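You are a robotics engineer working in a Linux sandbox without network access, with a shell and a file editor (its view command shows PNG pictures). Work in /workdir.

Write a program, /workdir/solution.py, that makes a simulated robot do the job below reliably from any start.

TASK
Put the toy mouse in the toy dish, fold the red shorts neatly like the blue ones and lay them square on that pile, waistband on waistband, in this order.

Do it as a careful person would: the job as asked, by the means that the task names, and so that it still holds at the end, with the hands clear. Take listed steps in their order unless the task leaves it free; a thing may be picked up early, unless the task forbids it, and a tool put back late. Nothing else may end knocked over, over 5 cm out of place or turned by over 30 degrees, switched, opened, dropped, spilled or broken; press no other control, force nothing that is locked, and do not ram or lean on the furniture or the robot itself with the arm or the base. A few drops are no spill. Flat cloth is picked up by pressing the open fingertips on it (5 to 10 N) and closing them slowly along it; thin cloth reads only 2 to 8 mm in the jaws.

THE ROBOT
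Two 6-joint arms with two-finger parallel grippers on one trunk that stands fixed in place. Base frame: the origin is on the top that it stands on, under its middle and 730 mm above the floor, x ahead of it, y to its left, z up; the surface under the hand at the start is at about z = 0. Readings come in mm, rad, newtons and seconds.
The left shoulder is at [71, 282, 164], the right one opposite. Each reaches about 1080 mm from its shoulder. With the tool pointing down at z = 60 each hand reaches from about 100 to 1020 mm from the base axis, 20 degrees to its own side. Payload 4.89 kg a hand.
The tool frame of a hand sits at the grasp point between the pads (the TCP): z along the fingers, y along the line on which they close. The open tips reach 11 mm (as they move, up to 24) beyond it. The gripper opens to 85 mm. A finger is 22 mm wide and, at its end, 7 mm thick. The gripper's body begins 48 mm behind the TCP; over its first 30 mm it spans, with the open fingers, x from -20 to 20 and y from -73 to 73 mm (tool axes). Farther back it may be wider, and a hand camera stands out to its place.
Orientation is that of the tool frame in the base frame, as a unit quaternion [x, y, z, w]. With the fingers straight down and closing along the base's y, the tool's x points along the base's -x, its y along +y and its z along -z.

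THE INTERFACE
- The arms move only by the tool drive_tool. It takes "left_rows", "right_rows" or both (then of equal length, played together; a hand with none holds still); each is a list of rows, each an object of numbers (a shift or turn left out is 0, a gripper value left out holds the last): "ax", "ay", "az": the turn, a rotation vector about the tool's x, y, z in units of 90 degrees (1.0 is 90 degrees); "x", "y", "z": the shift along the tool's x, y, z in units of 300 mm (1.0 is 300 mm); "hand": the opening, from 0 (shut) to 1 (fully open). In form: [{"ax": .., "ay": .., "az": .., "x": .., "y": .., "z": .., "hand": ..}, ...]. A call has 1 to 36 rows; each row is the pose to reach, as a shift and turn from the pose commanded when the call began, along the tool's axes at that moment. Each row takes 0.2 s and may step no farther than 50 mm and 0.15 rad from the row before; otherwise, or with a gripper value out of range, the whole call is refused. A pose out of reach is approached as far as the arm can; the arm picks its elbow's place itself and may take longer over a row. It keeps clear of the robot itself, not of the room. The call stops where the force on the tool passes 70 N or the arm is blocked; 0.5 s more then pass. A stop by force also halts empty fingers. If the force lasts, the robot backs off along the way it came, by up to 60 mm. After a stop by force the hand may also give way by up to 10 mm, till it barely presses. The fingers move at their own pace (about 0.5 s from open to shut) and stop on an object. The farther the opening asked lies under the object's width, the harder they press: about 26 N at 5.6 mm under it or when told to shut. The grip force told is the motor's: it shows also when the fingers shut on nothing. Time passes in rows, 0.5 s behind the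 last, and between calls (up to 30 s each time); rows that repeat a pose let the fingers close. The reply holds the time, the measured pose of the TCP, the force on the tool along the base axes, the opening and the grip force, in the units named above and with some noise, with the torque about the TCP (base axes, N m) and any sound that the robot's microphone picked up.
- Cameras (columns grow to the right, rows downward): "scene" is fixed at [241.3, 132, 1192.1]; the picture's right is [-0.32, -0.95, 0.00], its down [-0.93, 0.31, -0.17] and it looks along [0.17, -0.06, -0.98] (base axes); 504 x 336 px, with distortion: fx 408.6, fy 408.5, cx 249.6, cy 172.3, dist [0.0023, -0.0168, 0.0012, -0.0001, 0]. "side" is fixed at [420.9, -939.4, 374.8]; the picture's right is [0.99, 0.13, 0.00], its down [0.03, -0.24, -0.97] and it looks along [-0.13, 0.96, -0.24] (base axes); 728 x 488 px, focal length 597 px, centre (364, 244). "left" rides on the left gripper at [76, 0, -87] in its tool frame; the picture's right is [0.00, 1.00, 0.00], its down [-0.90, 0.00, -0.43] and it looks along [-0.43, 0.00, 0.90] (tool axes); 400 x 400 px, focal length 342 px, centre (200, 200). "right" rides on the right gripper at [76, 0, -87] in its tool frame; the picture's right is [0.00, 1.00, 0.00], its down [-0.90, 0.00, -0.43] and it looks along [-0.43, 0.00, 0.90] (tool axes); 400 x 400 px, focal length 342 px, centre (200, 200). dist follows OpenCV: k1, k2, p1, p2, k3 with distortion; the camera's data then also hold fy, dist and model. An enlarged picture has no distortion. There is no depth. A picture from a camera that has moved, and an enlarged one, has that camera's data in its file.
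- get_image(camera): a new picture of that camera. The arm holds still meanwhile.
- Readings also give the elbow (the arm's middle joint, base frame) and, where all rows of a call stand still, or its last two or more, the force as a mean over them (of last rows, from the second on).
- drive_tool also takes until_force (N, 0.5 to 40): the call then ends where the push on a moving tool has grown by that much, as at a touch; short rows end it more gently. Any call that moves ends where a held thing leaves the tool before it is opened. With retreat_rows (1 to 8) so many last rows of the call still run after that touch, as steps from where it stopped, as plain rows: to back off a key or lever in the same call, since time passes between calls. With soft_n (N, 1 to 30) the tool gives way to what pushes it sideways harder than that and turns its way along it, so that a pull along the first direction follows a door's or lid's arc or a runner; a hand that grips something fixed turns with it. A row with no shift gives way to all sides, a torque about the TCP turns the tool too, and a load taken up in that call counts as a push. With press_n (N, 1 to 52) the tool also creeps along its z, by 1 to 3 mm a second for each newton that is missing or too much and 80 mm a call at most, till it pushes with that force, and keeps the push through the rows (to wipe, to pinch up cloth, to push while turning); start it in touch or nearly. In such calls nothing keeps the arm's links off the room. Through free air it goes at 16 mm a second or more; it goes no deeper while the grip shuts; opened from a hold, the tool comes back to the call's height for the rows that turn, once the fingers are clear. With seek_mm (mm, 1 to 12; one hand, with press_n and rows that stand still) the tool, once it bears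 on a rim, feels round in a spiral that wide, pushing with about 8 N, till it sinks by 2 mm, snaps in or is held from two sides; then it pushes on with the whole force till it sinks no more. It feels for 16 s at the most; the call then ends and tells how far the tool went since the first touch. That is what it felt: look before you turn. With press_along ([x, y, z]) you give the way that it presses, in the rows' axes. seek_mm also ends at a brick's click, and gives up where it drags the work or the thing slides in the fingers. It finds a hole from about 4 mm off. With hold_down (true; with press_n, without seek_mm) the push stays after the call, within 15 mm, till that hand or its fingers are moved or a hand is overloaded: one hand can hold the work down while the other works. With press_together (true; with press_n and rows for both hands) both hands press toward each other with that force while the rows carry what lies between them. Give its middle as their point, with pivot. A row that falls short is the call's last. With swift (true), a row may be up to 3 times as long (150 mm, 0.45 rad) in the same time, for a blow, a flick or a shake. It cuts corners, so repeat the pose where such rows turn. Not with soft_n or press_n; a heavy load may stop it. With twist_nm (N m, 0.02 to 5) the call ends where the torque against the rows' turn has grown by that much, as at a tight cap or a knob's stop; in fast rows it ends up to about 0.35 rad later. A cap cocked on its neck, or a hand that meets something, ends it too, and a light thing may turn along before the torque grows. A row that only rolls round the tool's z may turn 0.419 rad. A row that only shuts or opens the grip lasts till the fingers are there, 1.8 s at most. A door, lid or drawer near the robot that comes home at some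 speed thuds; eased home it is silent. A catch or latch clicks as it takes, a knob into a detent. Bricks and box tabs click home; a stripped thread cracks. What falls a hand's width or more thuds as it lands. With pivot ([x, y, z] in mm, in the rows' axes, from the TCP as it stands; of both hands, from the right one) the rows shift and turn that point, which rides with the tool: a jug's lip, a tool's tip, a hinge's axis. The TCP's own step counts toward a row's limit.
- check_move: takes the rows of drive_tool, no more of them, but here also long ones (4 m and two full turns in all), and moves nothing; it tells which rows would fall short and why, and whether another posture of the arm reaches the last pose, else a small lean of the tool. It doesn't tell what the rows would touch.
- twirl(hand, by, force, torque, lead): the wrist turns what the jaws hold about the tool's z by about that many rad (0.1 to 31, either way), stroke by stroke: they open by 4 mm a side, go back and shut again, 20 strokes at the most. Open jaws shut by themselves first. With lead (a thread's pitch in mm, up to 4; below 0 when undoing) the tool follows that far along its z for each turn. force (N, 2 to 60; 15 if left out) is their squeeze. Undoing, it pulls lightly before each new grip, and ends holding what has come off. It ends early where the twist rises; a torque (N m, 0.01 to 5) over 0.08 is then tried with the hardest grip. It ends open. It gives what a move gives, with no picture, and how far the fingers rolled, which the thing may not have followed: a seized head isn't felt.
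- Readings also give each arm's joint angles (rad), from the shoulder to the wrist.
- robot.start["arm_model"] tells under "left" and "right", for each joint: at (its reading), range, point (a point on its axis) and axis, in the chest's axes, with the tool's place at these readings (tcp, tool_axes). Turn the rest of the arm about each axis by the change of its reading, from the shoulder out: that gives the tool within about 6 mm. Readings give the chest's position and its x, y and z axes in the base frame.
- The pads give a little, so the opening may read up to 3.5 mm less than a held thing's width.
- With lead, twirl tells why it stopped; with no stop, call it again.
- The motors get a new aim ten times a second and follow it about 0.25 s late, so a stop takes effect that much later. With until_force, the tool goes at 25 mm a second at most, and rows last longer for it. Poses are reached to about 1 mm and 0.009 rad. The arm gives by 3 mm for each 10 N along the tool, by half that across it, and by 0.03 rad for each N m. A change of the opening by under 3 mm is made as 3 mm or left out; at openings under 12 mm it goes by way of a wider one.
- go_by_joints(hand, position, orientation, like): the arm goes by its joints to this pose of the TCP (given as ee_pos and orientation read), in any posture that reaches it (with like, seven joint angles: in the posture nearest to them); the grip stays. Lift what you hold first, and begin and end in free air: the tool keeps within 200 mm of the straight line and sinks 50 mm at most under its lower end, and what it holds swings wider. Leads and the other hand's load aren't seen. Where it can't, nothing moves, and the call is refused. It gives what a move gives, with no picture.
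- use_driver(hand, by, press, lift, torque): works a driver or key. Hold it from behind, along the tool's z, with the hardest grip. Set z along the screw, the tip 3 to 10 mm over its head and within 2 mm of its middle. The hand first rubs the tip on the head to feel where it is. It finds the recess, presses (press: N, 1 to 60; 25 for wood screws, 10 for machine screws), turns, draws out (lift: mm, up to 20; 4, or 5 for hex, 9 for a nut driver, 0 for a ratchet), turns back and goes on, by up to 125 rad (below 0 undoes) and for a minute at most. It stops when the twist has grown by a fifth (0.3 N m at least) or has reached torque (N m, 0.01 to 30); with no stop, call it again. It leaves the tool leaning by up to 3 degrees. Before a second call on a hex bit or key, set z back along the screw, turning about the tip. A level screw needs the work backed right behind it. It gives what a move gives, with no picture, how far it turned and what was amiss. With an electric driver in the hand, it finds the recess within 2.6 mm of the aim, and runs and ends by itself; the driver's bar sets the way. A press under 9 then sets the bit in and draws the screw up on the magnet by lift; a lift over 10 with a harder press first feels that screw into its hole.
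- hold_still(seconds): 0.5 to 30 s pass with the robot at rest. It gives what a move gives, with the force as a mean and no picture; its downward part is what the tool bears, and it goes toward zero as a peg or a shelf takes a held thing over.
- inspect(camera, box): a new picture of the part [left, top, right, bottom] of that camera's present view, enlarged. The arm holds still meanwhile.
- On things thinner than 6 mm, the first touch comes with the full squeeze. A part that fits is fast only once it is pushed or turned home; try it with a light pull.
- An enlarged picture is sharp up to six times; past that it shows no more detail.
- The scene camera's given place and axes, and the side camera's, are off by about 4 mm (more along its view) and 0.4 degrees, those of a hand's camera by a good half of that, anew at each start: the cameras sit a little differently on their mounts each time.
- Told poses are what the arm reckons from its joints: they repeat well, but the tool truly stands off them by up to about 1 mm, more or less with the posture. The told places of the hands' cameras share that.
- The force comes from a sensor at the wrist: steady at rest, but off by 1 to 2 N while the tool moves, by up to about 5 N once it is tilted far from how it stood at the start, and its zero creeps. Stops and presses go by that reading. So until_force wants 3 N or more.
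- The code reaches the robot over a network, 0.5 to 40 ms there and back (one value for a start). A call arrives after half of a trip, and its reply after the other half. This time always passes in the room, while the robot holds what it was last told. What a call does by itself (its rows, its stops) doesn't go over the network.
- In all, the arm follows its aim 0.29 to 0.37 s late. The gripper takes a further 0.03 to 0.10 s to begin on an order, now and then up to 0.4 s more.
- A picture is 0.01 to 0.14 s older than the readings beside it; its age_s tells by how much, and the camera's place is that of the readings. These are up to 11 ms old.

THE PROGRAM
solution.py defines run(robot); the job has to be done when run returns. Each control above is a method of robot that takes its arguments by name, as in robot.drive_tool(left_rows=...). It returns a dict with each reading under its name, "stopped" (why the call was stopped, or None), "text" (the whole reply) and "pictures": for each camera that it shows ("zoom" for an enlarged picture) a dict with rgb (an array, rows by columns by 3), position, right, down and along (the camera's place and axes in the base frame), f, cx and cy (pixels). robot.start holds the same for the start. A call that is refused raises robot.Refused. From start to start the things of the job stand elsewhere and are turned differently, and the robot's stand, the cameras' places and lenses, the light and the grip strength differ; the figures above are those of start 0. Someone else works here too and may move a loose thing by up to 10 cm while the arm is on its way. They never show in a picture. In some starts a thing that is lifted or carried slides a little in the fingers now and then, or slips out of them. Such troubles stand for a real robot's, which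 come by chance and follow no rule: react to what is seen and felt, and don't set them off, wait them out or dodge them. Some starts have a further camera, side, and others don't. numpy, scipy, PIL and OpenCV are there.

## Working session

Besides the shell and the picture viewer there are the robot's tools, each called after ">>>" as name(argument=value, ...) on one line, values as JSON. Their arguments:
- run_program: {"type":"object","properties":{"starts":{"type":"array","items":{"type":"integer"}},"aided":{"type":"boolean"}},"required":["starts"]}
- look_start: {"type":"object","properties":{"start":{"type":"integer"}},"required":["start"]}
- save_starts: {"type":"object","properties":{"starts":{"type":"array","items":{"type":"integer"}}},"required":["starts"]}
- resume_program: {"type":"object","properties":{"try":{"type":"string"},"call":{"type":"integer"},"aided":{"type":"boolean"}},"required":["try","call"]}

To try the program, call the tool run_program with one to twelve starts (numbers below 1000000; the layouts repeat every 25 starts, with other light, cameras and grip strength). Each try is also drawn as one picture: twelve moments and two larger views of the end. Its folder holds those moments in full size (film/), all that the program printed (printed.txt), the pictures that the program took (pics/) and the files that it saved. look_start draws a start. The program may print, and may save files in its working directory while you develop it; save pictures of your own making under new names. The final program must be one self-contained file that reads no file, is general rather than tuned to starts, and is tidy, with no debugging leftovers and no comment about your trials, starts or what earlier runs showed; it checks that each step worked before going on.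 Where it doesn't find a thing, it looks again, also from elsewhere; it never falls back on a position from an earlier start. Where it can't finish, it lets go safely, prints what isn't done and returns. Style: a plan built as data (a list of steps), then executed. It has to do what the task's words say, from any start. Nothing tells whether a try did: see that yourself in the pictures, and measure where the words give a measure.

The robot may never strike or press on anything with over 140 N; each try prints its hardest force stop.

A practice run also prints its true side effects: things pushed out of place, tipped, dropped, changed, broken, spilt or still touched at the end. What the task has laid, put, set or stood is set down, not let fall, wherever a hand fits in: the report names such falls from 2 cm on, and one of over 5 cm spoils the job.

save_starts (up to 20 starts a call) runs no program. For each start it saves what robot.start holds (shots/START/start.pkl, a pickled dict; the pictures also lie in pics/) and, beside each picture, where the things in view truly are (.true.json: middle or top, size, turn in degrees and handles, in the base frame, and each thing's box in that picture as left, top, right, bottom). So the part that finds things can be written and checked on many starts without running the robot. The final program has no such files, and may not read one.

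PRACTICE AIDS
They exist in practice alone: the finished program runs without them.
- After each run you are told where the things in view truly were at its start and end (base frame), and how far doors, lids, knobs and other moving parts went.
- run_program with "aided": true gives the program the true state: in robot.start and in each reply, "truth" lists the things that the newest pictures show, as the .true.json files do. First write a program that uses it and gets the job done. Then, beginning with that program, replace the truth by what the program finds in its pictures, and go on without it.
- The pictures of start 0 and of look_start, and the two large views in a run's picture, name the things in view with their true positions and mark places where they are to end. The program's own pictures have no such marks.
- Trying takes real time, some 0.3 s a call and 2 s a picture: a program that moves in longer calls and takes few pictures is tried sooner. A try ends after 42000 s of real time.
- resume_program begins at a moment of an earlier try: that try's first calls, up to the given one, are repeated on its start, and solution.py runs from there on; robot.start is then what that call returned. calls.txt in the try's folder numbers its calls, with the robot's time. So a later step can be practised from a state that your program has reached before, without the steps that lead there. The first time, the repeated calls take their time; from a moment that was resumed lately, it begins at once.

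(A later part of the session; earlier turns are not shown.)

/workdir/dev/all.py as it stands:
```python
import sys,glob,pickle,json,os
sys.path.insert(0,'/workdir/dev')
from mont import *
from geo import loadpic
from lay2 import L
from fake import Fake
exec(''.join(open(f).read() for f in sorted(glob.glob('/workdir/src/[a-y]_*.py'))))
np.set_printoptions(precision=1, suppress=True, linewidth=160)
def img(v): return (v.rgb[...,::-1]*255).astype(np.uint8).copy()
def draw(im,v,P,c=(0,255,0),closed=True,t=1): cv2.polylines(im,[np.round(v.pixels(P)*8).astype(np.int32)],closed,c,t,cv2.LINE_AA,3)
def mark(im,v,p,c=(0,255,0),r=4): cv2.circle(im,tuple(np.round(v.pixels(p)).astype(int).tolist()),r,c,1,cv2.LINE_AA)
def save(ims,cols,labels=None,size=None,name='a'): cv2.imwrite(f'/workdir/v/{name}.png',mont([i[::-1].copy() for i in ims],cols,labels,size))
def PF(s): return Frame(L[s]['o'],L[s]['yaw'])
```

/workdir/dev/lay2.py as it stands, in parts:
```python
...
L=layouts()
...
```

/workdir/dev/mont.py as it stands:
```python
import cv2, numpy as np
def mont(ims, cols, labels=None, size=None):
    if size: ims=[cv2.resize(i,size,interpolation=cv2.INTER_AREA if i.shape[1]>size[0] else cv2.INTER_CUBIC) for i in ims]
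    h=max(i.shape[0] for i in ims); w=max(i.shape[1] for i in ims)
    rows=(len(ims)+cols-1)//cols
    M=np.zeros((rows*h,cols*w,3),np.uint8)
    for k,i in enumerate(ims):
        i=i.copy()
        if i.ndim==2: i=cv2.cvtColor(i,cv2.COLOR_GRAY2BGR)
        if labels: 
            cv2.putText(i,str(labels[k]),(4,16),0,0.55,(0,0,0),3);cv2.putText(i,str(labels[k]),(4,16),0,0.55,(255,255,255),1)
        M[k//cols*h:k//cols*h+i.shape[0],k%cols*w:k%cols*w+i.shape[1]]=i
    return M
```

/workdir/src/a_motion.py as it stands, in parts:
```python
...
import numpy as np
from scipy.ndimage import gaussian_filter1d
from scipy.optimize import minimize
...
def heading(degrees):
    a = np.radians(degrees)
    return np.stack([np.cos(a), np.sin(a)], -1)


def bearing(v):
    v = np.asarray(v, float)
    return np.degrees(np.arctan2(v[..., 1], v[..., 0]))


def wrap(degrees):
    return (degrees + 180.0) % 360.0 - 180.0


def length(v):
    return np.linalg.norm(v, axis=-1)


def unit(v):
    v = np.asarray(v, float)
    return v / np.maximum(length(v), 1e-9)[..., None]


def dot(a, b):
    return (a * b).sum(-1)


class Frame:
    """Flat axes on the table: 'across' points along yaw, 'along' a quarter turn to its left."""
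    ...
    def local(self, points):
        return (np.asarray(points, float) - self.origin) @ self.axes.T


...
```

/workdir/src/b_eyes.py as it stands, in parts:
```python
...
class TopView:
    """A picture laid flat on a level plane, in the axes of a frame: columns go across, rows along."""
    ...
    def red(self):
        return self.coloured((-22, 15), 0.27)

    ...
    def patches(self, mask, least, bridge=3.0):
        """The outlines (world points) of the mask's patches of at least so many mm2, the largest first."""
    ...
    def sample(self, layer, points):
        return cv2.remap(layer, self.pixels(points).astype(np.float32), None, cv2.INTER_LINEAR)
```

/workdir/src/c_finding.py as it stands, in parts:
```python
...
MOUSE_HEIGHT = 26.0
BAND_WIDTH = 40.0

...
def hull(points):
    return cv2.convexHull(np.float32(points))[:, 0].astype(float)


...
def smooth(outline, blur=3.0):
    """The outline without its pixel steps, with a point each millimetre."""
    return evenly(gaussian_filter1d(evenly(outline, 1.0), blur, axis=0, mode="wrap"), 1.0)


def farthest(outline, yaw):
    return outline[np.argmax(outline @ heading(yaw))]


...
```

>>> run_program(starts=[0,1,2,3,4,5,6,7,8,19,21,24], aided=true)

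```text
start 0: the program ran to its end; ended at 42 s after 32 calls; force stops 0; side effects: none; picture: runs/024_start0/film.png
truly, at the start (base frame, mm): toy mouse middle [810.0, 319.0, 45.0], turned 82.0 degrees; toy dish top [243.0, -255.0, 4.0], turned 23.0 degrees; red shorts middle [377.0, 170.0, 34.0], its own corners (two of the hem, then the upper outer ends) [[398.0, 128.0, 1.0], [492.0, 218.0, 1.0], [425.0, 297.0, 5.0], [295.0, 224.0, 2.0]], the middle of its top edge [422.0, 234.0, 1.0], 18% lying open
truly, at the end (base frame, mm): toy mouse middle [242.0, -256.0, 17.0], turned 23.0 degrees; toy dish top [243.0, -255.0, 4.0], turned 23.0 degrees; red shorts middle [377.0, 170.0, 34.0], its own corners (two of the hem, then the upper outer ends) [[398.0, 128.0, 1.0], [492.0, 218.0, 1.0], [425.0, 297.0, 5.0], [295.0, 224.0, 2.0]], the middle of its top edge [422.0, 234.0, 1.0], 18% lying open
t 37.5 tries 1 pile [568.8 341.4] -41.5 mouse off [-8.  -8.8]

start 1: the program ran to its end; ended at 42 s after 32 calls; force stops 0; side effects: none; picture: runs/024_start1/film.png
truly, at the start (base frame, mm): toy mouse middle [751.0, 363.0, 45.0], turned 87.0 degrees; toy dish top [285.0, -269.0, 4.0], turned 5.0 degrees; red shorts middle [343.0, 192.0, 34.0], its own corners (two of the hem, then the upper outer ends) [[355.0, 147.0, 1.0], [466.0, 216.0, 1.0], [416.0, 307.0, 5.0], [273.0, 261.0, 2.0]], the middle of its top edge [400.0, 245.0, 1.0], 18% lying open; folded blue shorts middle [719.0, 388.0, 24.0], turned -37.0 degrees; folded blue shorts middle [716.0, 370.0, 8.0], turned -40.0 degrees
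truly, at the end (base frame, mm): toy mouse middle [278.0, -269.0, 17.0], turned 5.0 degrees; toy dish top [285.0, -269.0, 4.0], turned 5.0 degrees; red shorts middle [343.0, 192.0, 34.0], its own corners (two of the hem, then the upper outer ends) [[355.0, 147.0, 1.0], [466.0, 216.0, 1.0], [416.0, 307.0, 5.0], [273.0, 261.0, 2.0]], the middle of its top edge [400.0, 245.0, 1.0], 18% lying open
t 37.0 tries 1 pile [509.1 374.2] -37.5 mouse off [-11.6  -0.3]

start 2: the program ran to its end; ended at 45 s after 32 calls; force stops 0; side effects: none; picture: runs/024_start2/film.png
truly, at the start (base frame, mm): toy mouse middle [659.0, 310.0, 45.0], turned 81.0 degrees; toy dish top [103.0, -188.0, 4.0], turned 58.0 degrees; red shorts middle [276.0, 151.0, 34.0], its own corners (two of the hem, then the upper outer ends) [[299.0, 111.0, 1.0], [388.0, 206.0, 1.0], [316.0, 281.0, 5.0], [191.0, 199.0, 2.0]], the middle of its top edge [317.0, 217.0, 1.0], 18% lying open; folded blue shorts middle [630.0, 338.0, 24.0], turned -43.0 degrees; folded blue shorts middle [627.0, 316.0, 8.0], turned -45.0 degrees
truly, at the end (base frame, mm): toy mouse middle [97.0, -190.0, 17.0], turned -121.0 degrees; toy dish top [103.0, -188.0, 4.0], turned 58.0 degrees; red shorts middle [276.0, 151.0, 34.0], its own corners (two of the hem, then the upper outer ends) [[299.0, 111.0, 1.0], [388.0, 206.0, 1.0], [316.0, 281.0, 5.0], [191.0, 199.0, 2.0]], the middle of its top edge [317.0, 217.0, 1.0], 18% lying open
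t 39.9 tries 1 pile [416.1 341.2] -43.3 mouse off [-3.9  2.1]

start 3: the program ran to its end; ended at 45 s after 32 calls; force stops 0; side effects: none; picture: runs/024_start3/film.png
truly, at the start (base frame, mm): toy mouse middle [753.0, 433.0, 45.0], turned 77.0 degrees; toy dish top [334.0, -218.0, 4.0], turned 53.0 degrees; red shorts middle [375.0, 217.0, 34.0], its own corners (two of the hem, then the upper outer ends) [[393.0, 174.0, 1.0], [493.0, 257.0, 1.0], [431.0, 341.0, 5.0], [296.0, 276.0, 2.0]], the middle of its top edge [424.0, 277.0, 1.0], 18% lying open; folded blue shorts middle [725.0, 463.0, 24.0], turned -47.0 degrees; folded blue shorts middle [719.0, 441.0, 8.0], turned -49.0 degrees; toy dish middle [334.0, -218.0, 15.0], turned 53.0 degrees
truly, at the end (base frame, mm): toy mouse middle [334.0, -213.0, 17.0], turned -127.0 degrees; toy dish top [334.0, -218.0, 4.0], turned 53.0 degrees; red shorts middle [375.0, 217.0, 34.0], its own corners (two of the hem, then the upper outer ends) [[393.0, 174.0, 1.0], [493.0, 257.0, 1.0], [431.0, 341.0, 5.0], [296.0, 276.0, 2.0]], the middle of its top edge [424.0, 277.0, 1.0], 18% lying open
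t 40.6 tries 1 pile [514.  485.8] -47.0 mouse off [1. 7.]

start 4: the program ran to its end; ended at 44 s after 32 calls; force stops 0; side effects: none; picture: runs/024_start4/film.png
truly, at the start (base frame, mm): toy mouse middle [399.0, 373.0, 45.0], turned 126.0 degrees; toy dish top [469.0, -388.0, 4.0], turned 86.0 degrees; red shorts middle [326.0, -19.0, 34.0], its own corners (two of the hem, then the upper outer ends) [[372.0, -13.0, 1.0], [321.0, 106.0, 1.0], [223.0, 70.0, 5.0], [247.0, -77.0, 2.0]], the middle of its top edge [281.0, 46.0, 1.0], 18% lying open; folded blue shorts middle [358.0, 372.0, 24.0], turned 2.0 degrees; folded blue shorts middle [372.0, 354.0, 8.0], turned 0.0 degrees; toy dish middle [469.0, -388.0, 15.0], turned 86.0 degrees
truly, at the end (base frame, mm): toy mouse middle [465.0, -381.0, 17.0], turned -93.0 degrees; toy dish top [469.0, -388.0, 4.0], turned 86.0 degrees; red shorts middle [326.0, -19.0, 34.0], its own corners (two of the hem, then the upper outer ends) [[372.0, -13.0, 1.0], [321.0, 106.0, 1.0], [223.0, 70.0, 5.0], [247.0, -77.0, 2.0]], the middle of its top edge [281.0, 46.0, 1.0], 18% lying open
t 40.4 tries 1 pile [201.6 227. ] 2.0 mouse off [-3.2  1.6]

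start 5: the program ran to its end; ended at 43 s after 32 calls; force stops 0; side effects: none; picture: runs/024_start5/film.png
truly, at the start (base frame, mm): toy mouse middle [387.0, 570.0, 45.0], turned 133.0 degrees; toy dish top [461.0, -193.0, 4.0], turned 77.0 degrees; red shorts middle [326.0, 190.0, 34.0], its own corners (two of the hem, then the upper outer ends) [[373.0, 187.0, 1.0], [344.0, 314.0, 1.0], [242.0, 297.0, 5.0], [238.0, 147.0, 2.0]], the middle of its top edge [295.0, 262.0, 1.0], 18% lying open; toy dish middle [461.0, -193.0, 15.0], turned 77.0 degrees
truly, at the end (base frame, mm): toy mouse middle [459.0, -199.0, 17.0], turned -103.0 degrees; toy dish top [461.0, -193.0, 4.0], turned 77.0 degrees; red shorts middle [326.0, 190.0, 34.0], its own corners (two of the hem, then the upper outer ends) [[373.0, 187.0, 1.0], [344.0, 314.0, 1.0], [242.0, 297.0, 5.0], [238.0, 147.0, 2.0]], the middle of its top edge [295.0, 262.0, 1.0], 18% lying open; toy fish middle [503.0, -815.0, 13.0], turned 175.0 degrees; label feeder middle [334.0, -860.0, 40.0], turned 90.0 degrees; pate can middle [605.0, -815.0, 17.0], turned 90.0 degrees
t 39.1 tries 1 pile [208.4 397.9] 9.2 mouse off [ -1.5 -10.1]

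start 6: the program ran to its end; ended at 46 s after 32 calls; force stops 0; side effects: none; picture: runs/024_start6/film.png
truly, at the start (base frame, mm): toy mouse middle [761.0, 269.0, 45.0], turned 74.0 degrees; toy dish top [299.0, -300.0, 4.0], turned 53.0 degrees; red shorts middle [366.0, 142.0, 34.0], its own corners (two of the hem, then the upper outer ends) [[390.0, 102.0, 1.0], [476.0, 200.0, 1.0], [403.0, 273.0, 5.0], [279.0, 189.0, 2.0]], the middle of its top edge [405.0, 210.0, 1.0], 18% lying open; folded blue shorts middle [736.0, 301.0, 24.0], turned -50.0 degrees; folded blue shorts middle [725.0, 283.0, 8.0], turned -53.0 degrees
truly, at the end (base frame, mm): toy mouse middle [299.0, -297.0, 17.0], turned -157.0 degrees; toy dish top [299.0, -300.0, 4.0], turned 53.0 degrees; red shorts middle [366.0, 142.0, 34.0], its own corners (two of the hem, then the upper outer ends) [[390.0, 102.0, 1.0], [476.0, 200.0, 1.0], [403.0, 273.0, 5.0], [279.0, 189.0, 2.0]], the middle of its top edge [405.0, 210.0, 1.0], 18% lying open
t 41.1 tries 1 pile [524.4 330.5] -49.9 mouse off [-4.3  0.5]

start 7: the program ran to its end; ended at 40 s after 32 calls; force stops 0; side effects: none; picture: runs/024_start7/film.png
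truly, at the start (base frame, mm): toy mouse middle [779.0, 299.0, 45.0], turned 83.0 degrees; toy dish top [285.0, -175.0, 4.0], turned 74.0 degrees; red shorts middle [364.0, 177.0, 34.0], its own corners (two of the hem, then the upper outer ends) [[382.0, 134.0, 1.0], [481.0, 219.0, 1.0], [419.0, 302.0, 5.0], [284.0, 235.0, 2.0]], the middle of its top edge [412.0, 238.0, 1.0], 18% lying open; folded blue shorts middle [748.0, 327.0, 24.0], turned -41.0 degrees; folded blue shorts middle [745.0, 306.0, 8.0], turned -43.0 degrees; toy dish middle [285.0, -175.0, 15.0], turned 74.0 degrees
truly, at the end (base frame, mm): toy mouse middle [287.0, -174.0, 17.0], turned -106.0 degrees; toy dish top [285.0, -175.0, 4.0], turned 74.0 degrees; red shorts middle [364.0, 177.0, 34.0], its own corners (two of the hem, then the upper outer ends) [[382.0, 134.0, 1.0], [481.0, 219.0, 1.0], [419.0, 302.0, 5.0], [284.0, 235.0, 2.0]], the middle of its top edge [412.0, 238.0, 1.0], 18% lying open
t 35.9 tries 1 pile [537.7 323.8] -40.3 mouse off [2.2 1.3]

start 8: the program ran to its end; ended at 45 s after 32 calls; force stops 0; side effects: none; picture: runs/024_start8/film.png
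truly, at the start (base frame, mm): toy mouse middle [566.0, 360.0, 45.0], turned 133.0 degrees; toy dish top [662.0, -345.0, 4.0], turned 123.0 degrees; red shorts middle [354.0, -32.0, 34.0], its own corners (two of the hem, then the upper outer ends) [[396.0, -51.0, 1.0], [414.0, 78.0, 1.0], [312.0, 98.0, 5.0], [256.0, -41.0, 2.0]], the middle of its top edge [349.0, 46.0, 1.0], 18% lying open; toy dish middle [662.0, -345.0, 15.0], turned 123.0 degrees; folded blue shorts middle [526.0, 355.0, 24.0], turned 9.0 degrees; folded blue shorts middle [536.0, 339.0, 8.0], turned 6.0 degrees
truly, at the end (base frame, mm): toy mouse middle [660.0, -344.0, 17.0], turned 124.0 degrees; toy dish top [662.0, -345.0, 4.0], turned 123.0 degrees; red shorts middle [354.0, -32.0, 34.0], its own corners (two of the hem, then the upper outer ends) [[396.0, -51.0, 1.0], [414.0, 78.0, 1.0], [312.0, 98.0, 5.0], [256.0, -41.0, 2.0]], the middle of its top edge [349.0, 46.0, 1.0], 18% lying open
t 39.9 tries 1 pile [385.9 196.2] 8.6 mouse off [ 0.6 -3. ]

start 19: the program ran to its end; ended at 49 s after 32 calls; force stops 0; side effects: none; picture: runs/024_start19/film.png
truly, at the start (base frame, mm): toy mouse middle [594.0, 383.0, 45.0], turned 130.0 degrees; toy dish top [566.0, -476.0, 4.0], turned 53.0 degrees; red shorts middle [393.0, -12.0, 34.0], its own corners (two of the hem, then the upper outer ends) [[439.0, -16.0, 1.0], [414.0, 111.0, 1.0], [311.0, 97.0, 5.0], [304.0, -53.0, 2.0]], the middle of its top edge [363.0, 60.0, 1.0], 18% lying open; folded blue shorts middle [554.0, 379.0, 24.0], turned 6.0 degrees; folded blue shorts middle [565.0, 363.0, 8.0], turned 4.0 degrees; toy dish middle [566.0, -476.0, 15.0], turned 53.0 degrees
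truly, at the end (base frame, mm): toy mouse middle [562.0, -467.0, 17.0], turned 99.0 degrees; toy dish top [566.0, -476.0, 4.0], turned 53.0 degrees; red shorts middle [393.0, -12.0, 34.0], its own corners (two of the hem, then the upper outer ends) [[439.0, -16.0, 1.0], [414.0, 111.0, 1.0], [311.0, 97.0, 5.0], [304.0, -53.0, 2.0]], the middle of its top edge [363.0, 60.0, 1.0], 18% lying open
t 43.7 tries 1 pile [411.4 220.2] 6.3 mouse off [-5.1  7.7]

start 21: the program ran to its end; ended at 59 s after 41 calls; force stops 0; side effects: none; picture: runs/024_start21/film.png
truly, at the start (base frame, mm): toy mouse middle [503.0, 955.0, 45.0], turned 127.0 degrees; toy dish top [512.0, 166.0, 4.0], turned 119.0 degrees; red shorts middle [368.0, 549.0, 34.0], its own corners (two of the hem, then the upper outer ends) [[414.0, 542.0, 1.0], [395.0, 670.0, 1.0], [292.0, 661.0, 5.0], [276.0, 512.0, 2.0]], the middle of its top edge [342.0, 623.0, 1.0], 18% lying open; folded blue shorts middle [462.0, 954.0, 24.0], turned 3.0 degrees; folded blue shorts middle [475.0, 936.0, 8.0], turned 0.0 degrees; toy dish middle [512.0, 166.0, 15.0], turned 119.0 degrees
truly, at the end (base frame, mm): toy mouse middle [512.0, 159.0, 17.0], turned -61.0 degrees; toy dish top [512.0, 166.0, 4.0], turned 119.0 degrees; red shorts middle [368.0, 549.0, 34.0], its own corners (two of the hem, then the upper outer ends) [[414.0, 542.0, 1.0], [395.0, 670.0, 1.0], [292.0, 661.0, 5.0], [276.0, 512.0, 2.0]], the middle of its top edge [342.0, 623.0, 1.0], 18% lying open; label feeder middle [384.0, -510.0, 40.0], turned 90.0 degrees; treat box middle [552.0, -555.0, 18.0], turned 93.0 degrees; toy fish middle [553.0, -465.0, 13.0], turned 175.0 degrees; catnip tin middle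 [655.0, -555.0, 20.0], turned 90.0 degrees
trouble the jaws missed the mouse
t 54.5 tries 2 pile [312.3 806.9] 2.2 mouse off [  1.7 -11.7]

start 24: the program ran to its end; ended at 44 s after 32 calls; force stops 0; side effects: none; picture: runs/024_start24/film.png
truly, at the start (base frame, mm): toy mouse middle [526.0, 342.0, 45.0], turned 129.0 degrees; toy dish top [620.0, -485.0, 4.0], turned 66.0 degrees; red shorts middle [296.0, -65.0, 34.0], its own corners (two of the hem, then the upper outer ends) [[342.0, -63.0, 1.0], [298.0, 59.0, 1.0], [198.0, 30.0, 5.0], [213.0, -119.0, 2.0]], the middle of its top edge [255.0, 2.0, 1.0], 18% lying open; folded blue shorts middle [485.0, 340.0, 24.0], turned 5.0 degrees; folded blue shorts middle [498.0, 323.0, 8.0], turned 2.0 degrees; toy dish middle [620.0, -485.0, 15.0], turned 66.0 degrees
truly, at the end (base frame, mm): toy mouse middle [617.0, -484.0, 17.0], turned -114.0 degrees; toy dish top [620.0, -485.0, 4.0], turned 66.0 degrees; red shorts middle [296.0, -65.0, 34.0], its own corners (two of the hem, then the upper outer ends) [[342.0, -63.0, 1.0], [298.0, 59.0, 1.0], [198.0, 30.0, 5.0], [213.0, -119.0, 2.0]], the middle of its top edge [255.0, 2.0, 1.0], 18% lying open
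t 39.4 tries 1 pile [340.4 186.2] 4.9 mouse off [-3.5 -4. ]
```

```bash
cd /workdir; cut -c1-110 runs/024_start21/calls.txt | sed -n 10,30p; ls runs/024_start21/pics | grep png | tr '\n' ' '; cat > /tmp/t.py <<'E'
exec(open('/workdir/dev/all.py').read())
ims=[]
for s in (0,1,2,3,4,5,6,7):
    d=pickle.load(open(f'/workdir/runs/024_start{s}/data.pkl','rb')); p=d['zoom']
    l=L[s]; F=Frame(l['H']((270,-20)),l['hang'])
    v=TopView(p,F,110,5,0.55); im=img(v)
    v2=TopView(p,F,200,5,1.0)
    draw(im,v,smooth(v2.patches(v2.red(),5000)[0]))
    ims.append(im)
print(p['rgb'].shape,p['f'])
for f in sorted(glob.glob('/workdir/runs/024_start21/pics/0*left.png'))[3:7]: ims.append(cv2.imread(f)[::-1])
save(ims,4)
E
python3 /tmp/t.py
```

```text
10 13.9 s get_image
11 16.9 s drive_tool
12 16.9 s get_image
13 18.4 s drive_tool
14 20.1 s drive_tool
15 21.1 s drive_tool
16 22.4 s drive_tool
17 25.9 s drive_tool
18 27.6 s drive_tool
19 27.6 s get_image
20 30.6 s drive_tool
21 30.6 s get_image
22 32.2 s drive_tool
23 33.8 s drive_tool
24 34.9 s drive_tool
25 36.2 s drive_tool
26 40.8 s drive_tool
27 40.8 s get_image
28 42.0 s drive_tool
29 44.2 s drive_tool
30 46.1 s drive_tool
000_left.png 000_right.png 000_scene.png 000_side.png 001_scene.png 004_right.png 008_left.png 012_left.png 014_left.png 023_left.png 025_left.png 033_left.png 041_left.png 045_left.png 049_left.png 050_zoom.png (400, 400, 3) 735.2
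```

View /workdir/v/a.png

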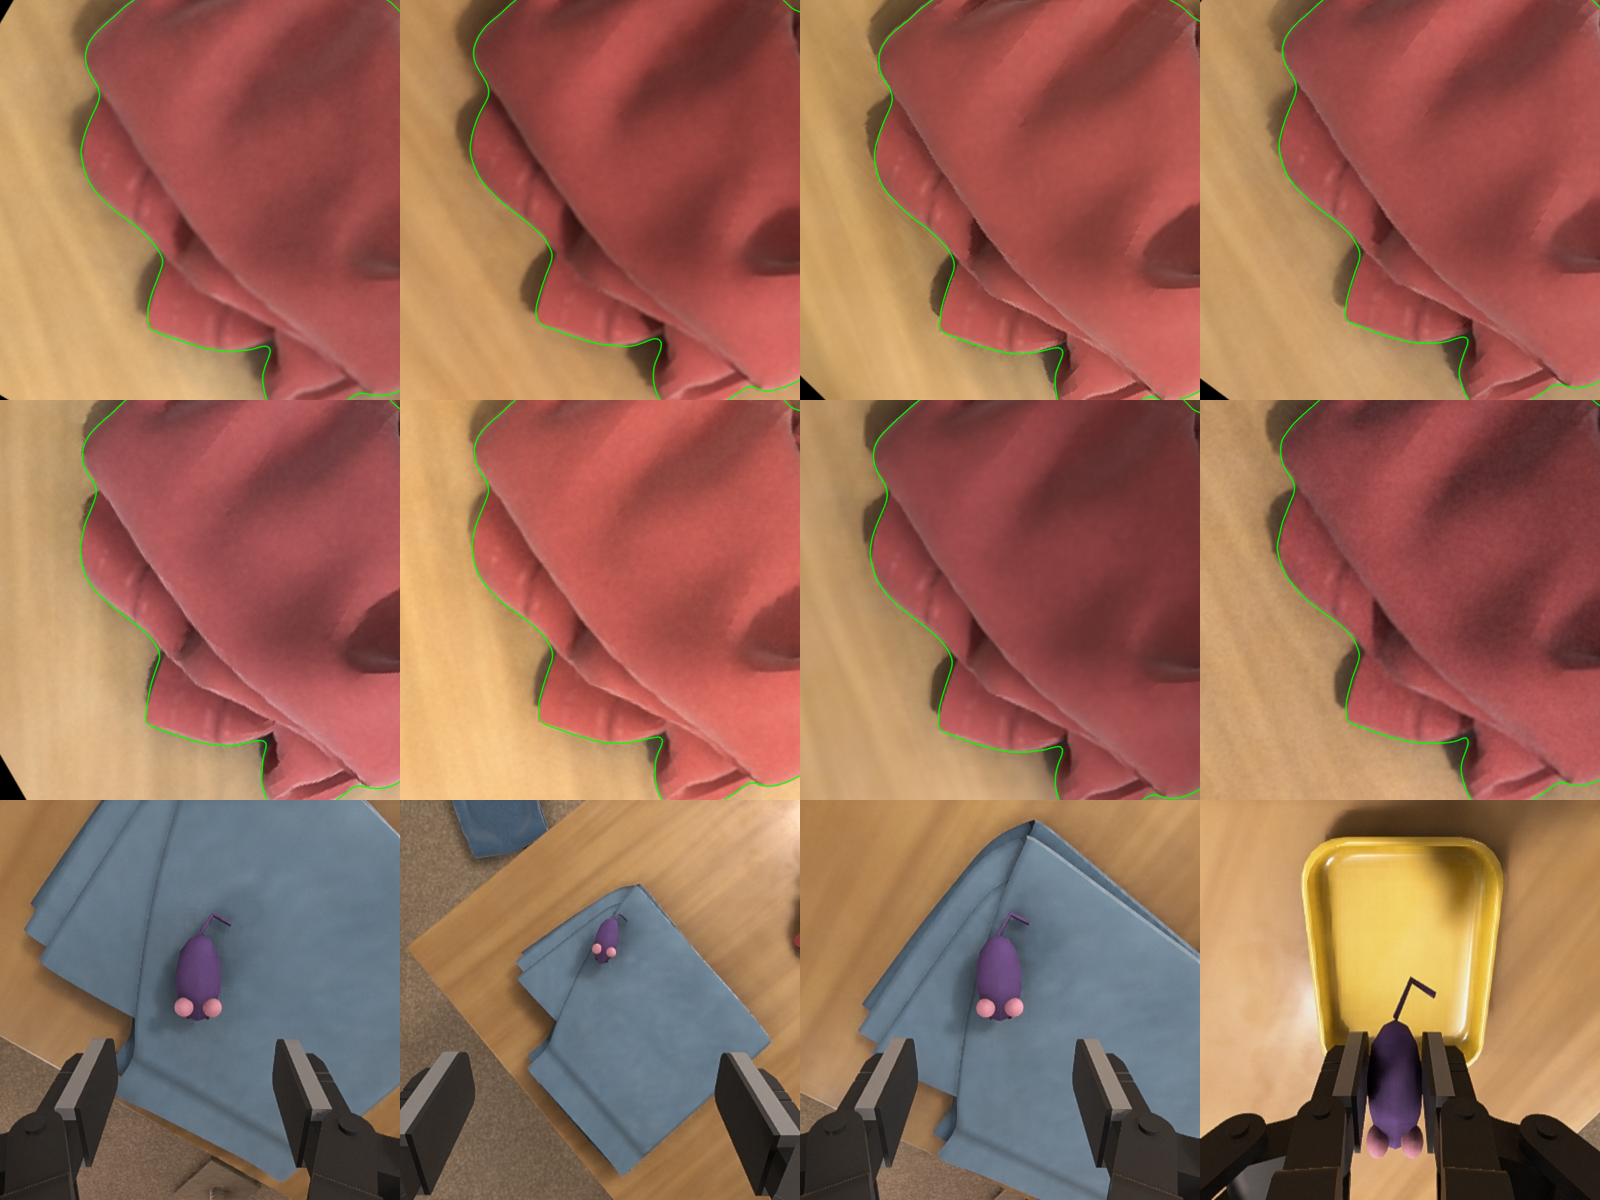

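```bash
cd /workdir; cat >> src/c_finding.py <<'E'


def corners_of(outline, reach=24, sharpest=120.0):
    """The indices of a smooth outline's corners, with the angle at each."""
    angles = (bearing(np.roll(outline, reach, 0) - outline) - bearing(np.roll(outline, -reach, 0) - outline)) % 360
    least = minimum_filter1d(angles, 2 * reach, mode="wrap")
    return [(k, angles[k]) for k in np.flatnonzero((angles == least) & (angles < sharpest))]


def seam_strength(view, corner, edge, side):
    """How plainly a seam runs a waistband's width inside the edge that leaves a corner beside the given side."""
    shade = np.log(view.value + 0.03)
    across, along = np.meshgrid(np.arange(22.0, 56.0), np.arange(7.0, 24.0))
    strengths = []
    for skew in (-14, -7, 0, 7, 14):
        profile = view.sample(shade, corner + across[..., None] * side + along[..., None] * heading(bearing(edge) + skew))
        ridge = np.median(gaussian_filter1d(profile, 2.0, axis=1, order=2), axis=0)
        strengths.append(np.abs(ridge[np.abs(across[0] - BAND_WIDTH + 2) < 7]).max())
    return max(strengths)
E
sed -i 's/import gaussian_filter1d/import gaussian_filter1d, minimum_filter1d/' src/a_motion.py
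cat > /tmp/t.py <<'E'
exec(open('/workdir/dev/all.py').read())
ps=[(s,pickle.load(open(f'/workdir/runs/024_start{s}/data.pkl','rb'))[k]) for k in ('zoom',) for s in (0,1,2,3,4,5,6,7,8,19,21,24)]
ps+=[(s,pickle.load(open(f'/workdir/runs/023_start{s}/data.pkl','rb'))['heap']) for s in (9,12,18)]
for s,p in ps:
    l=L[s]; F=Frame(l['H']((0,0)),l['hang'])
    v=TopView(p,Frame(l['heap'],0),220,5,1.0); o=smooth(v.patches(v.red(),5000)[0],2); n=len(o); out=[]
    for k,a in corners_of(o):
        e=[unit(o[(k+d*30)%n]-o[(k+d*6)%n]) for d in (1,-1)]
        out.append('%s a%d %.0f/%.0f'%(F.local(o[k]).round().astype(int),a,1e4*seam_strength(v,o[k],e[0],e[1]),1e4*seam_strength(v,o[k],e[1],e[0])))
    print(s,' | '.join(sorted(out)))
E
python3 /tmp/t.py
```

```text
0 [ 315 -140] a109 39/97 | [243 -90] a104 39/126
1 [ 309 -135] a109 21/115 | [237 -87] a102 46/138
2 [ 312 -142] a110 27/138 | [238 -91] a102 60/154 | [307 127] a118 260/22
3 [ 311 -133] a110 39/83 | [241 -86] a100 58/151
4 [ 312 -136] a108 34/113 | [240 -87] a102 125/155
5 [ 308 -135] a107 26/110 | [237 -87] a104 104/139 | [303 133] a119 218/28
6 [ 312 -141] a110 27/121 | [237 -91] a102 57/153
7 [ 314 -134] a111 40/101 | [242 -86] a104 50/142
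8 [ 309 -135] a108 34/52 | [238 -89] a102 43/155 | [304 131] a117 258/24
19 [ 305 -134] a108 46/123 | [235 -87] a101 82/150
21 [ 309 -141] a110 42/119 | [238 -93] a104 80/152
24 [ 314 -141] a108 59/98 | [241 -92] a103 95/161 | [308 129] a119 259/16
9 [ 310 -141] a111 58/79 | [238 -92] a102 132/153
12 [ 311 -137] a106 73/121 | [240 -89] a101 101/134
18 [ 305 -137] a108 45/54 | [234 -88] a100 139/144
```

```bash
cd /workdir; cat > /tmp/t.py <<'E'
exec(open('/workdir/dev/all.py').read())
ps=[(s,pickle.load(open(f'/workdir/runs/024_start{s}/data.pkl','rb'))[k]) for k in ('zoom',) for s in (0,1,2,3,4,5,6,7,8,19,21,24)]
ps+=[(s,pickle.load(open(f'/workdir/runs/023_start{s}/data.pkl','rb'))['heap']) for s in (9,12,18)]
def seam(view, corner, edge, side,lo,hi,sk):
    shade = np.log(view.value + 0.03)
    across, along = np.meshgrid(np.arange(20.0, 52.0), np.arange(lo, hi*1.))
    st=[]
    for skew in sk:
        profile = view.sample(shade, corner + across[..., None] * side + along[..., None] * heading(bearing(edge) + skew))
        ridge = np.median(gaussian_filter1d(profile, 2.0, axis=1, order=2), axis=0)
        st.append(np.abs(ridge[np.abs(across[0] - 35) < 7]).max())
    return max(st)
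for s,p in ps:
    l=L[s]; F=Frame(l['H']((0,0)),l['hang'])
    v=TopView(p,Frame(l['heap'],0),220,5,1.0); o=smooth(v.patches(v.red(),5000)[0],2); n=len(o); out=[]
    cs=sorted(corners_of(o,14,140),key=lambda c:c[1]); k=cs[0][0]
    e=[unit(o[(k+d*30)%n]-o[(k+d*6)%n]) for d in (1,-1)]
    for par in ((7,24,(-7,0,7)),(5,17,(-7,0,7)),(5,17,(0,))):
        out.append('%.0f/%.0f'%(1e4*seam(v,o[k],e[0],e[1],*par),1e4*seam(v,o[k],e[1],e[0],*par)))
    H=hull(o); 
    print(s,F.local(o[k]).round(),[int(c[1]) for c in cs[:3]],out,[int(wrap(bearing(x)-l['hang'])) for x in e])
E
python3 /tmp/t.py
```

```text
0 [317. 130.] [109, 110, 129] ['94/17', '35/17', '30/17'] [-157, -29]
1 [311. 133.] [110, 111, 131] ['84/24', '71/28', '45/26'] [-157, -29]
2 [313. 128.] [110, 112, 131] ['92/23', '51/24', '41/24'] [-156, -31]
3 [241. -86.] [107, 114, 131] ['54/148', '51/156', '39/155'] [-18, 74]
4 [240. -87.] [108, 111, 130] ['90/155', '158/167', '133/167'] [-18, 76]
5 [310. 134.] [109, 112, 129] ['82/25', '63/32', '45/32'] [-156, -27]
6 [311. 133.] [109, 110, 130] ['104/19', '51/25', '40/25'] [-156, -28]
7 [314. 135.] [112, 113, 130] ['120/30', '69/34', '62/33'] [-157, -29]
8 [239. -90.] [109, 109, 131] ['72/156', '44/166', '29/165'] [-17, 74]
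19 [235. -87.] [109, 112, 130] ['66/150', '69/159', '61/148'] [-18, 75]
21 [313. 128.] [109, 112, 131] ['137/18', '59/25', '59/20'] [-158, -28]
24 [314. 130.] [109, 111, 129] ['99/18', '50/16', '41/16'] [-156, -27]
9 [238. -92.] [109, 118, 136] ['132/153', '125/157', '96/152'] [-19, 73]
12 [240. -89.] [110, 119, 129] ['100/132', '87/136', '76/136'] [-18, 74]
18 [235. -89.] [108, 116, 131] ['123/151', '121/173', '104/166'] [-18, 71]
```

```bash
cd /workdir; python3 - <<'E'
s=open('src/c_finding.py').read()
s=s[:s.index("def corners_of(")]+'''def angles_of(outline, reach):
    """The inside angle at each point of a smooth outline, between the points so far before and after it."""
    return (bearing(np.roll(outline, reach, 0) - outline) - bearing(np.roll(outline, -reach, 0) - outline)) % 360


def seam_strength(view, corner, edge, side):
    """How plainly the waistband's seam crosses the side of a corner, parallel to its other edge."""
    shade = np.log(view.value + 0.03)
    across, along = np.meshgrid(np.arange(20.0, 52.0), np.arange(5.0, 18.0))
    strengths = []
    for skew in (-7, 0, 7):
        profile = view.sample(shade, corner + across[..., None] * side + along[..., None] * heading(bearing(edge) + skew))
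        ridge = np.median(gaussian_filter1d(profile, 2.0, axis=1, order=2), axis=0)
        strengths.append(np.abs(ridge[np.abs(across[0] - BAND_WIDTH) < 7]).max())
    return max(strengths)


def waist_corners(view, outline):
    """The outline's waist corners, the plainest first: right angles with the waistband's seam across one side.

    Each is given as the outline from there on, running the way of the waistband."""
    angles, bends, found = angles_of(outline, 24), angles_of(outline, 10), []
    for k in np.flatnonzero((angles == minimum_filter1d(angles, 48, mode="wrap")) & (angles < 125)):
        for way in (1, -1):
            run = (k + way * np.arange(len(outline))) % len(outline)
            rim = outline[run]
            edge, side = unit(rim[30] - rim[6]), unit(rim[-30] - rim[-6])
            square = np.exp(-((abs(wrap(bearing(edge) - bearing(side))) - 90) / 30) ** 2)
            if bends[run[-50:]].max() < 205:
                found.append((square * seam_strength(view, rim[0], edge, side), rim))
    return [rim for strength, rim in sorted(found, key=lambda pair: -pair[0]) if strength > 0.005]
'''
s=s.replace("BAND_WIDTH = 40.0","BAND_WIDTH = 35.0")
open('src/c_finding.py','w').write(s)
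E
cat > /tmp/t.py <<'E'
exec(open('/workdir/dev/all.py').read().replace("exec(''.join(","exec((lambda s:s.replace('return [rim for strength, rim','return [(strength,rim) for strength, rim').replace('strength > 0.005','strength>0.001'))(''.join(").replace("_*.py'))))","_*.py')))))"))
ps=[(s,pickle.load(open(f'/workdir/runs/024_start{s}/data.pkl','rb'))[k]) for k in ('zoom',) for s in (0,1,2,3,4,5,6,7,8,19,21,24)]
ps+=[(s,pickle.load(open(f'/workdir/runs/023_start{s}/data.pkl','rb'))['heap']) for s in (9,12,18)]
for s,p in ps:
    l=L[s]; F=Frame(l['H']((0,0)),l['hang'])
    v=TopView(p,Frame(l['heap'],0),220,5,1.0); o=smooth(v.patches(v.red(),5000)[0],2); n=len(o); out=[]
    c=waist_corners(v,o)
    rim=c[0][1]; e=unit(rim[30]-rim[6]); sd=unit(rim[-30]-rim[-6]); inward=unit(sd-dot(sd,e)*e)
    near=rim[:200][(length(rim[:200]-rim[0])>60)&(length(rim[:200]-rim[0])<125)]
    flap=farthest(near,bearing(-inward+0.25*e))
    print(s,[(int(1e4*a),F.local(r[0]).round().tolist(),int(wrap(bearing(r[30]-r[6])-l['hang']))) for a,r in c[:3]],F.local(rim[0]+14*e+17*inward).round(),F.local(flap+18*inward).round())
E
python3 /tmp/t.py
```

```text
0 [(133, [243.0, -90.0], 75), (13, [209.0, 63.0], -72)] [263. -81.] [231.  26.]
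1 [(154, [237.0, -87.0], 73)] [257. -78.] [226.  29.]
2 [(162, [238.0, -91.0], 72), (11, [205.0, 61.0], -71)] [259. -83.] [228.  25.]
3 [(153, [241.0, -86.0], 74), (11, [207.0, 64.0], -72)] [262. -77.] [231.  31.]
4 [(162, [240.0, -87.0], 76), (13, [205.0, 63.0], -72)] [260. -78.] [229.  29.]
5 [(148, [237.0, -87.0], 75), (10, [201.0, 65.0], -71)] [257. -77.] [225.  30.]
6 [(158, [237.0, -91.0], 75), (11, [202.0, 62.0], -71)] [257. -82.] [225.  26.]
7 [(149, [242.0, -86.0], 74), (19, [206.0, 66.0], -70), (14, [307.0, 134.0], -34)] [262. -77.] [230.  30.]
8 [(168, [238.0, -89.0], 73), (12, [202.0, 61.0], -70)] [258. -80.] [226.  27.]
19 [(152, [235.0, -87.0], 75), (25, [200.0, 64.0], -69)] [255. -78.] [224.  30.]
21 [(156, [238.0, -93.0], 75), (12, [204.0, 60.0], -71)] [258. -83.] [227.  24.]
24 [(162, [241.0, -92.0], 75), (10, [206.0, 61.0], -69)] [261. -83.] [229.  25.]
9 [(155, [238.0, -92.0], 73)] [258. -84.] [225.  24.]
12 [(132, [240.0, -89.0], 74)] [260. -80.] [230.  28.]
18 [(167, [234.0, -88.0], 71)] [255. -80.] [225.  27.]
```

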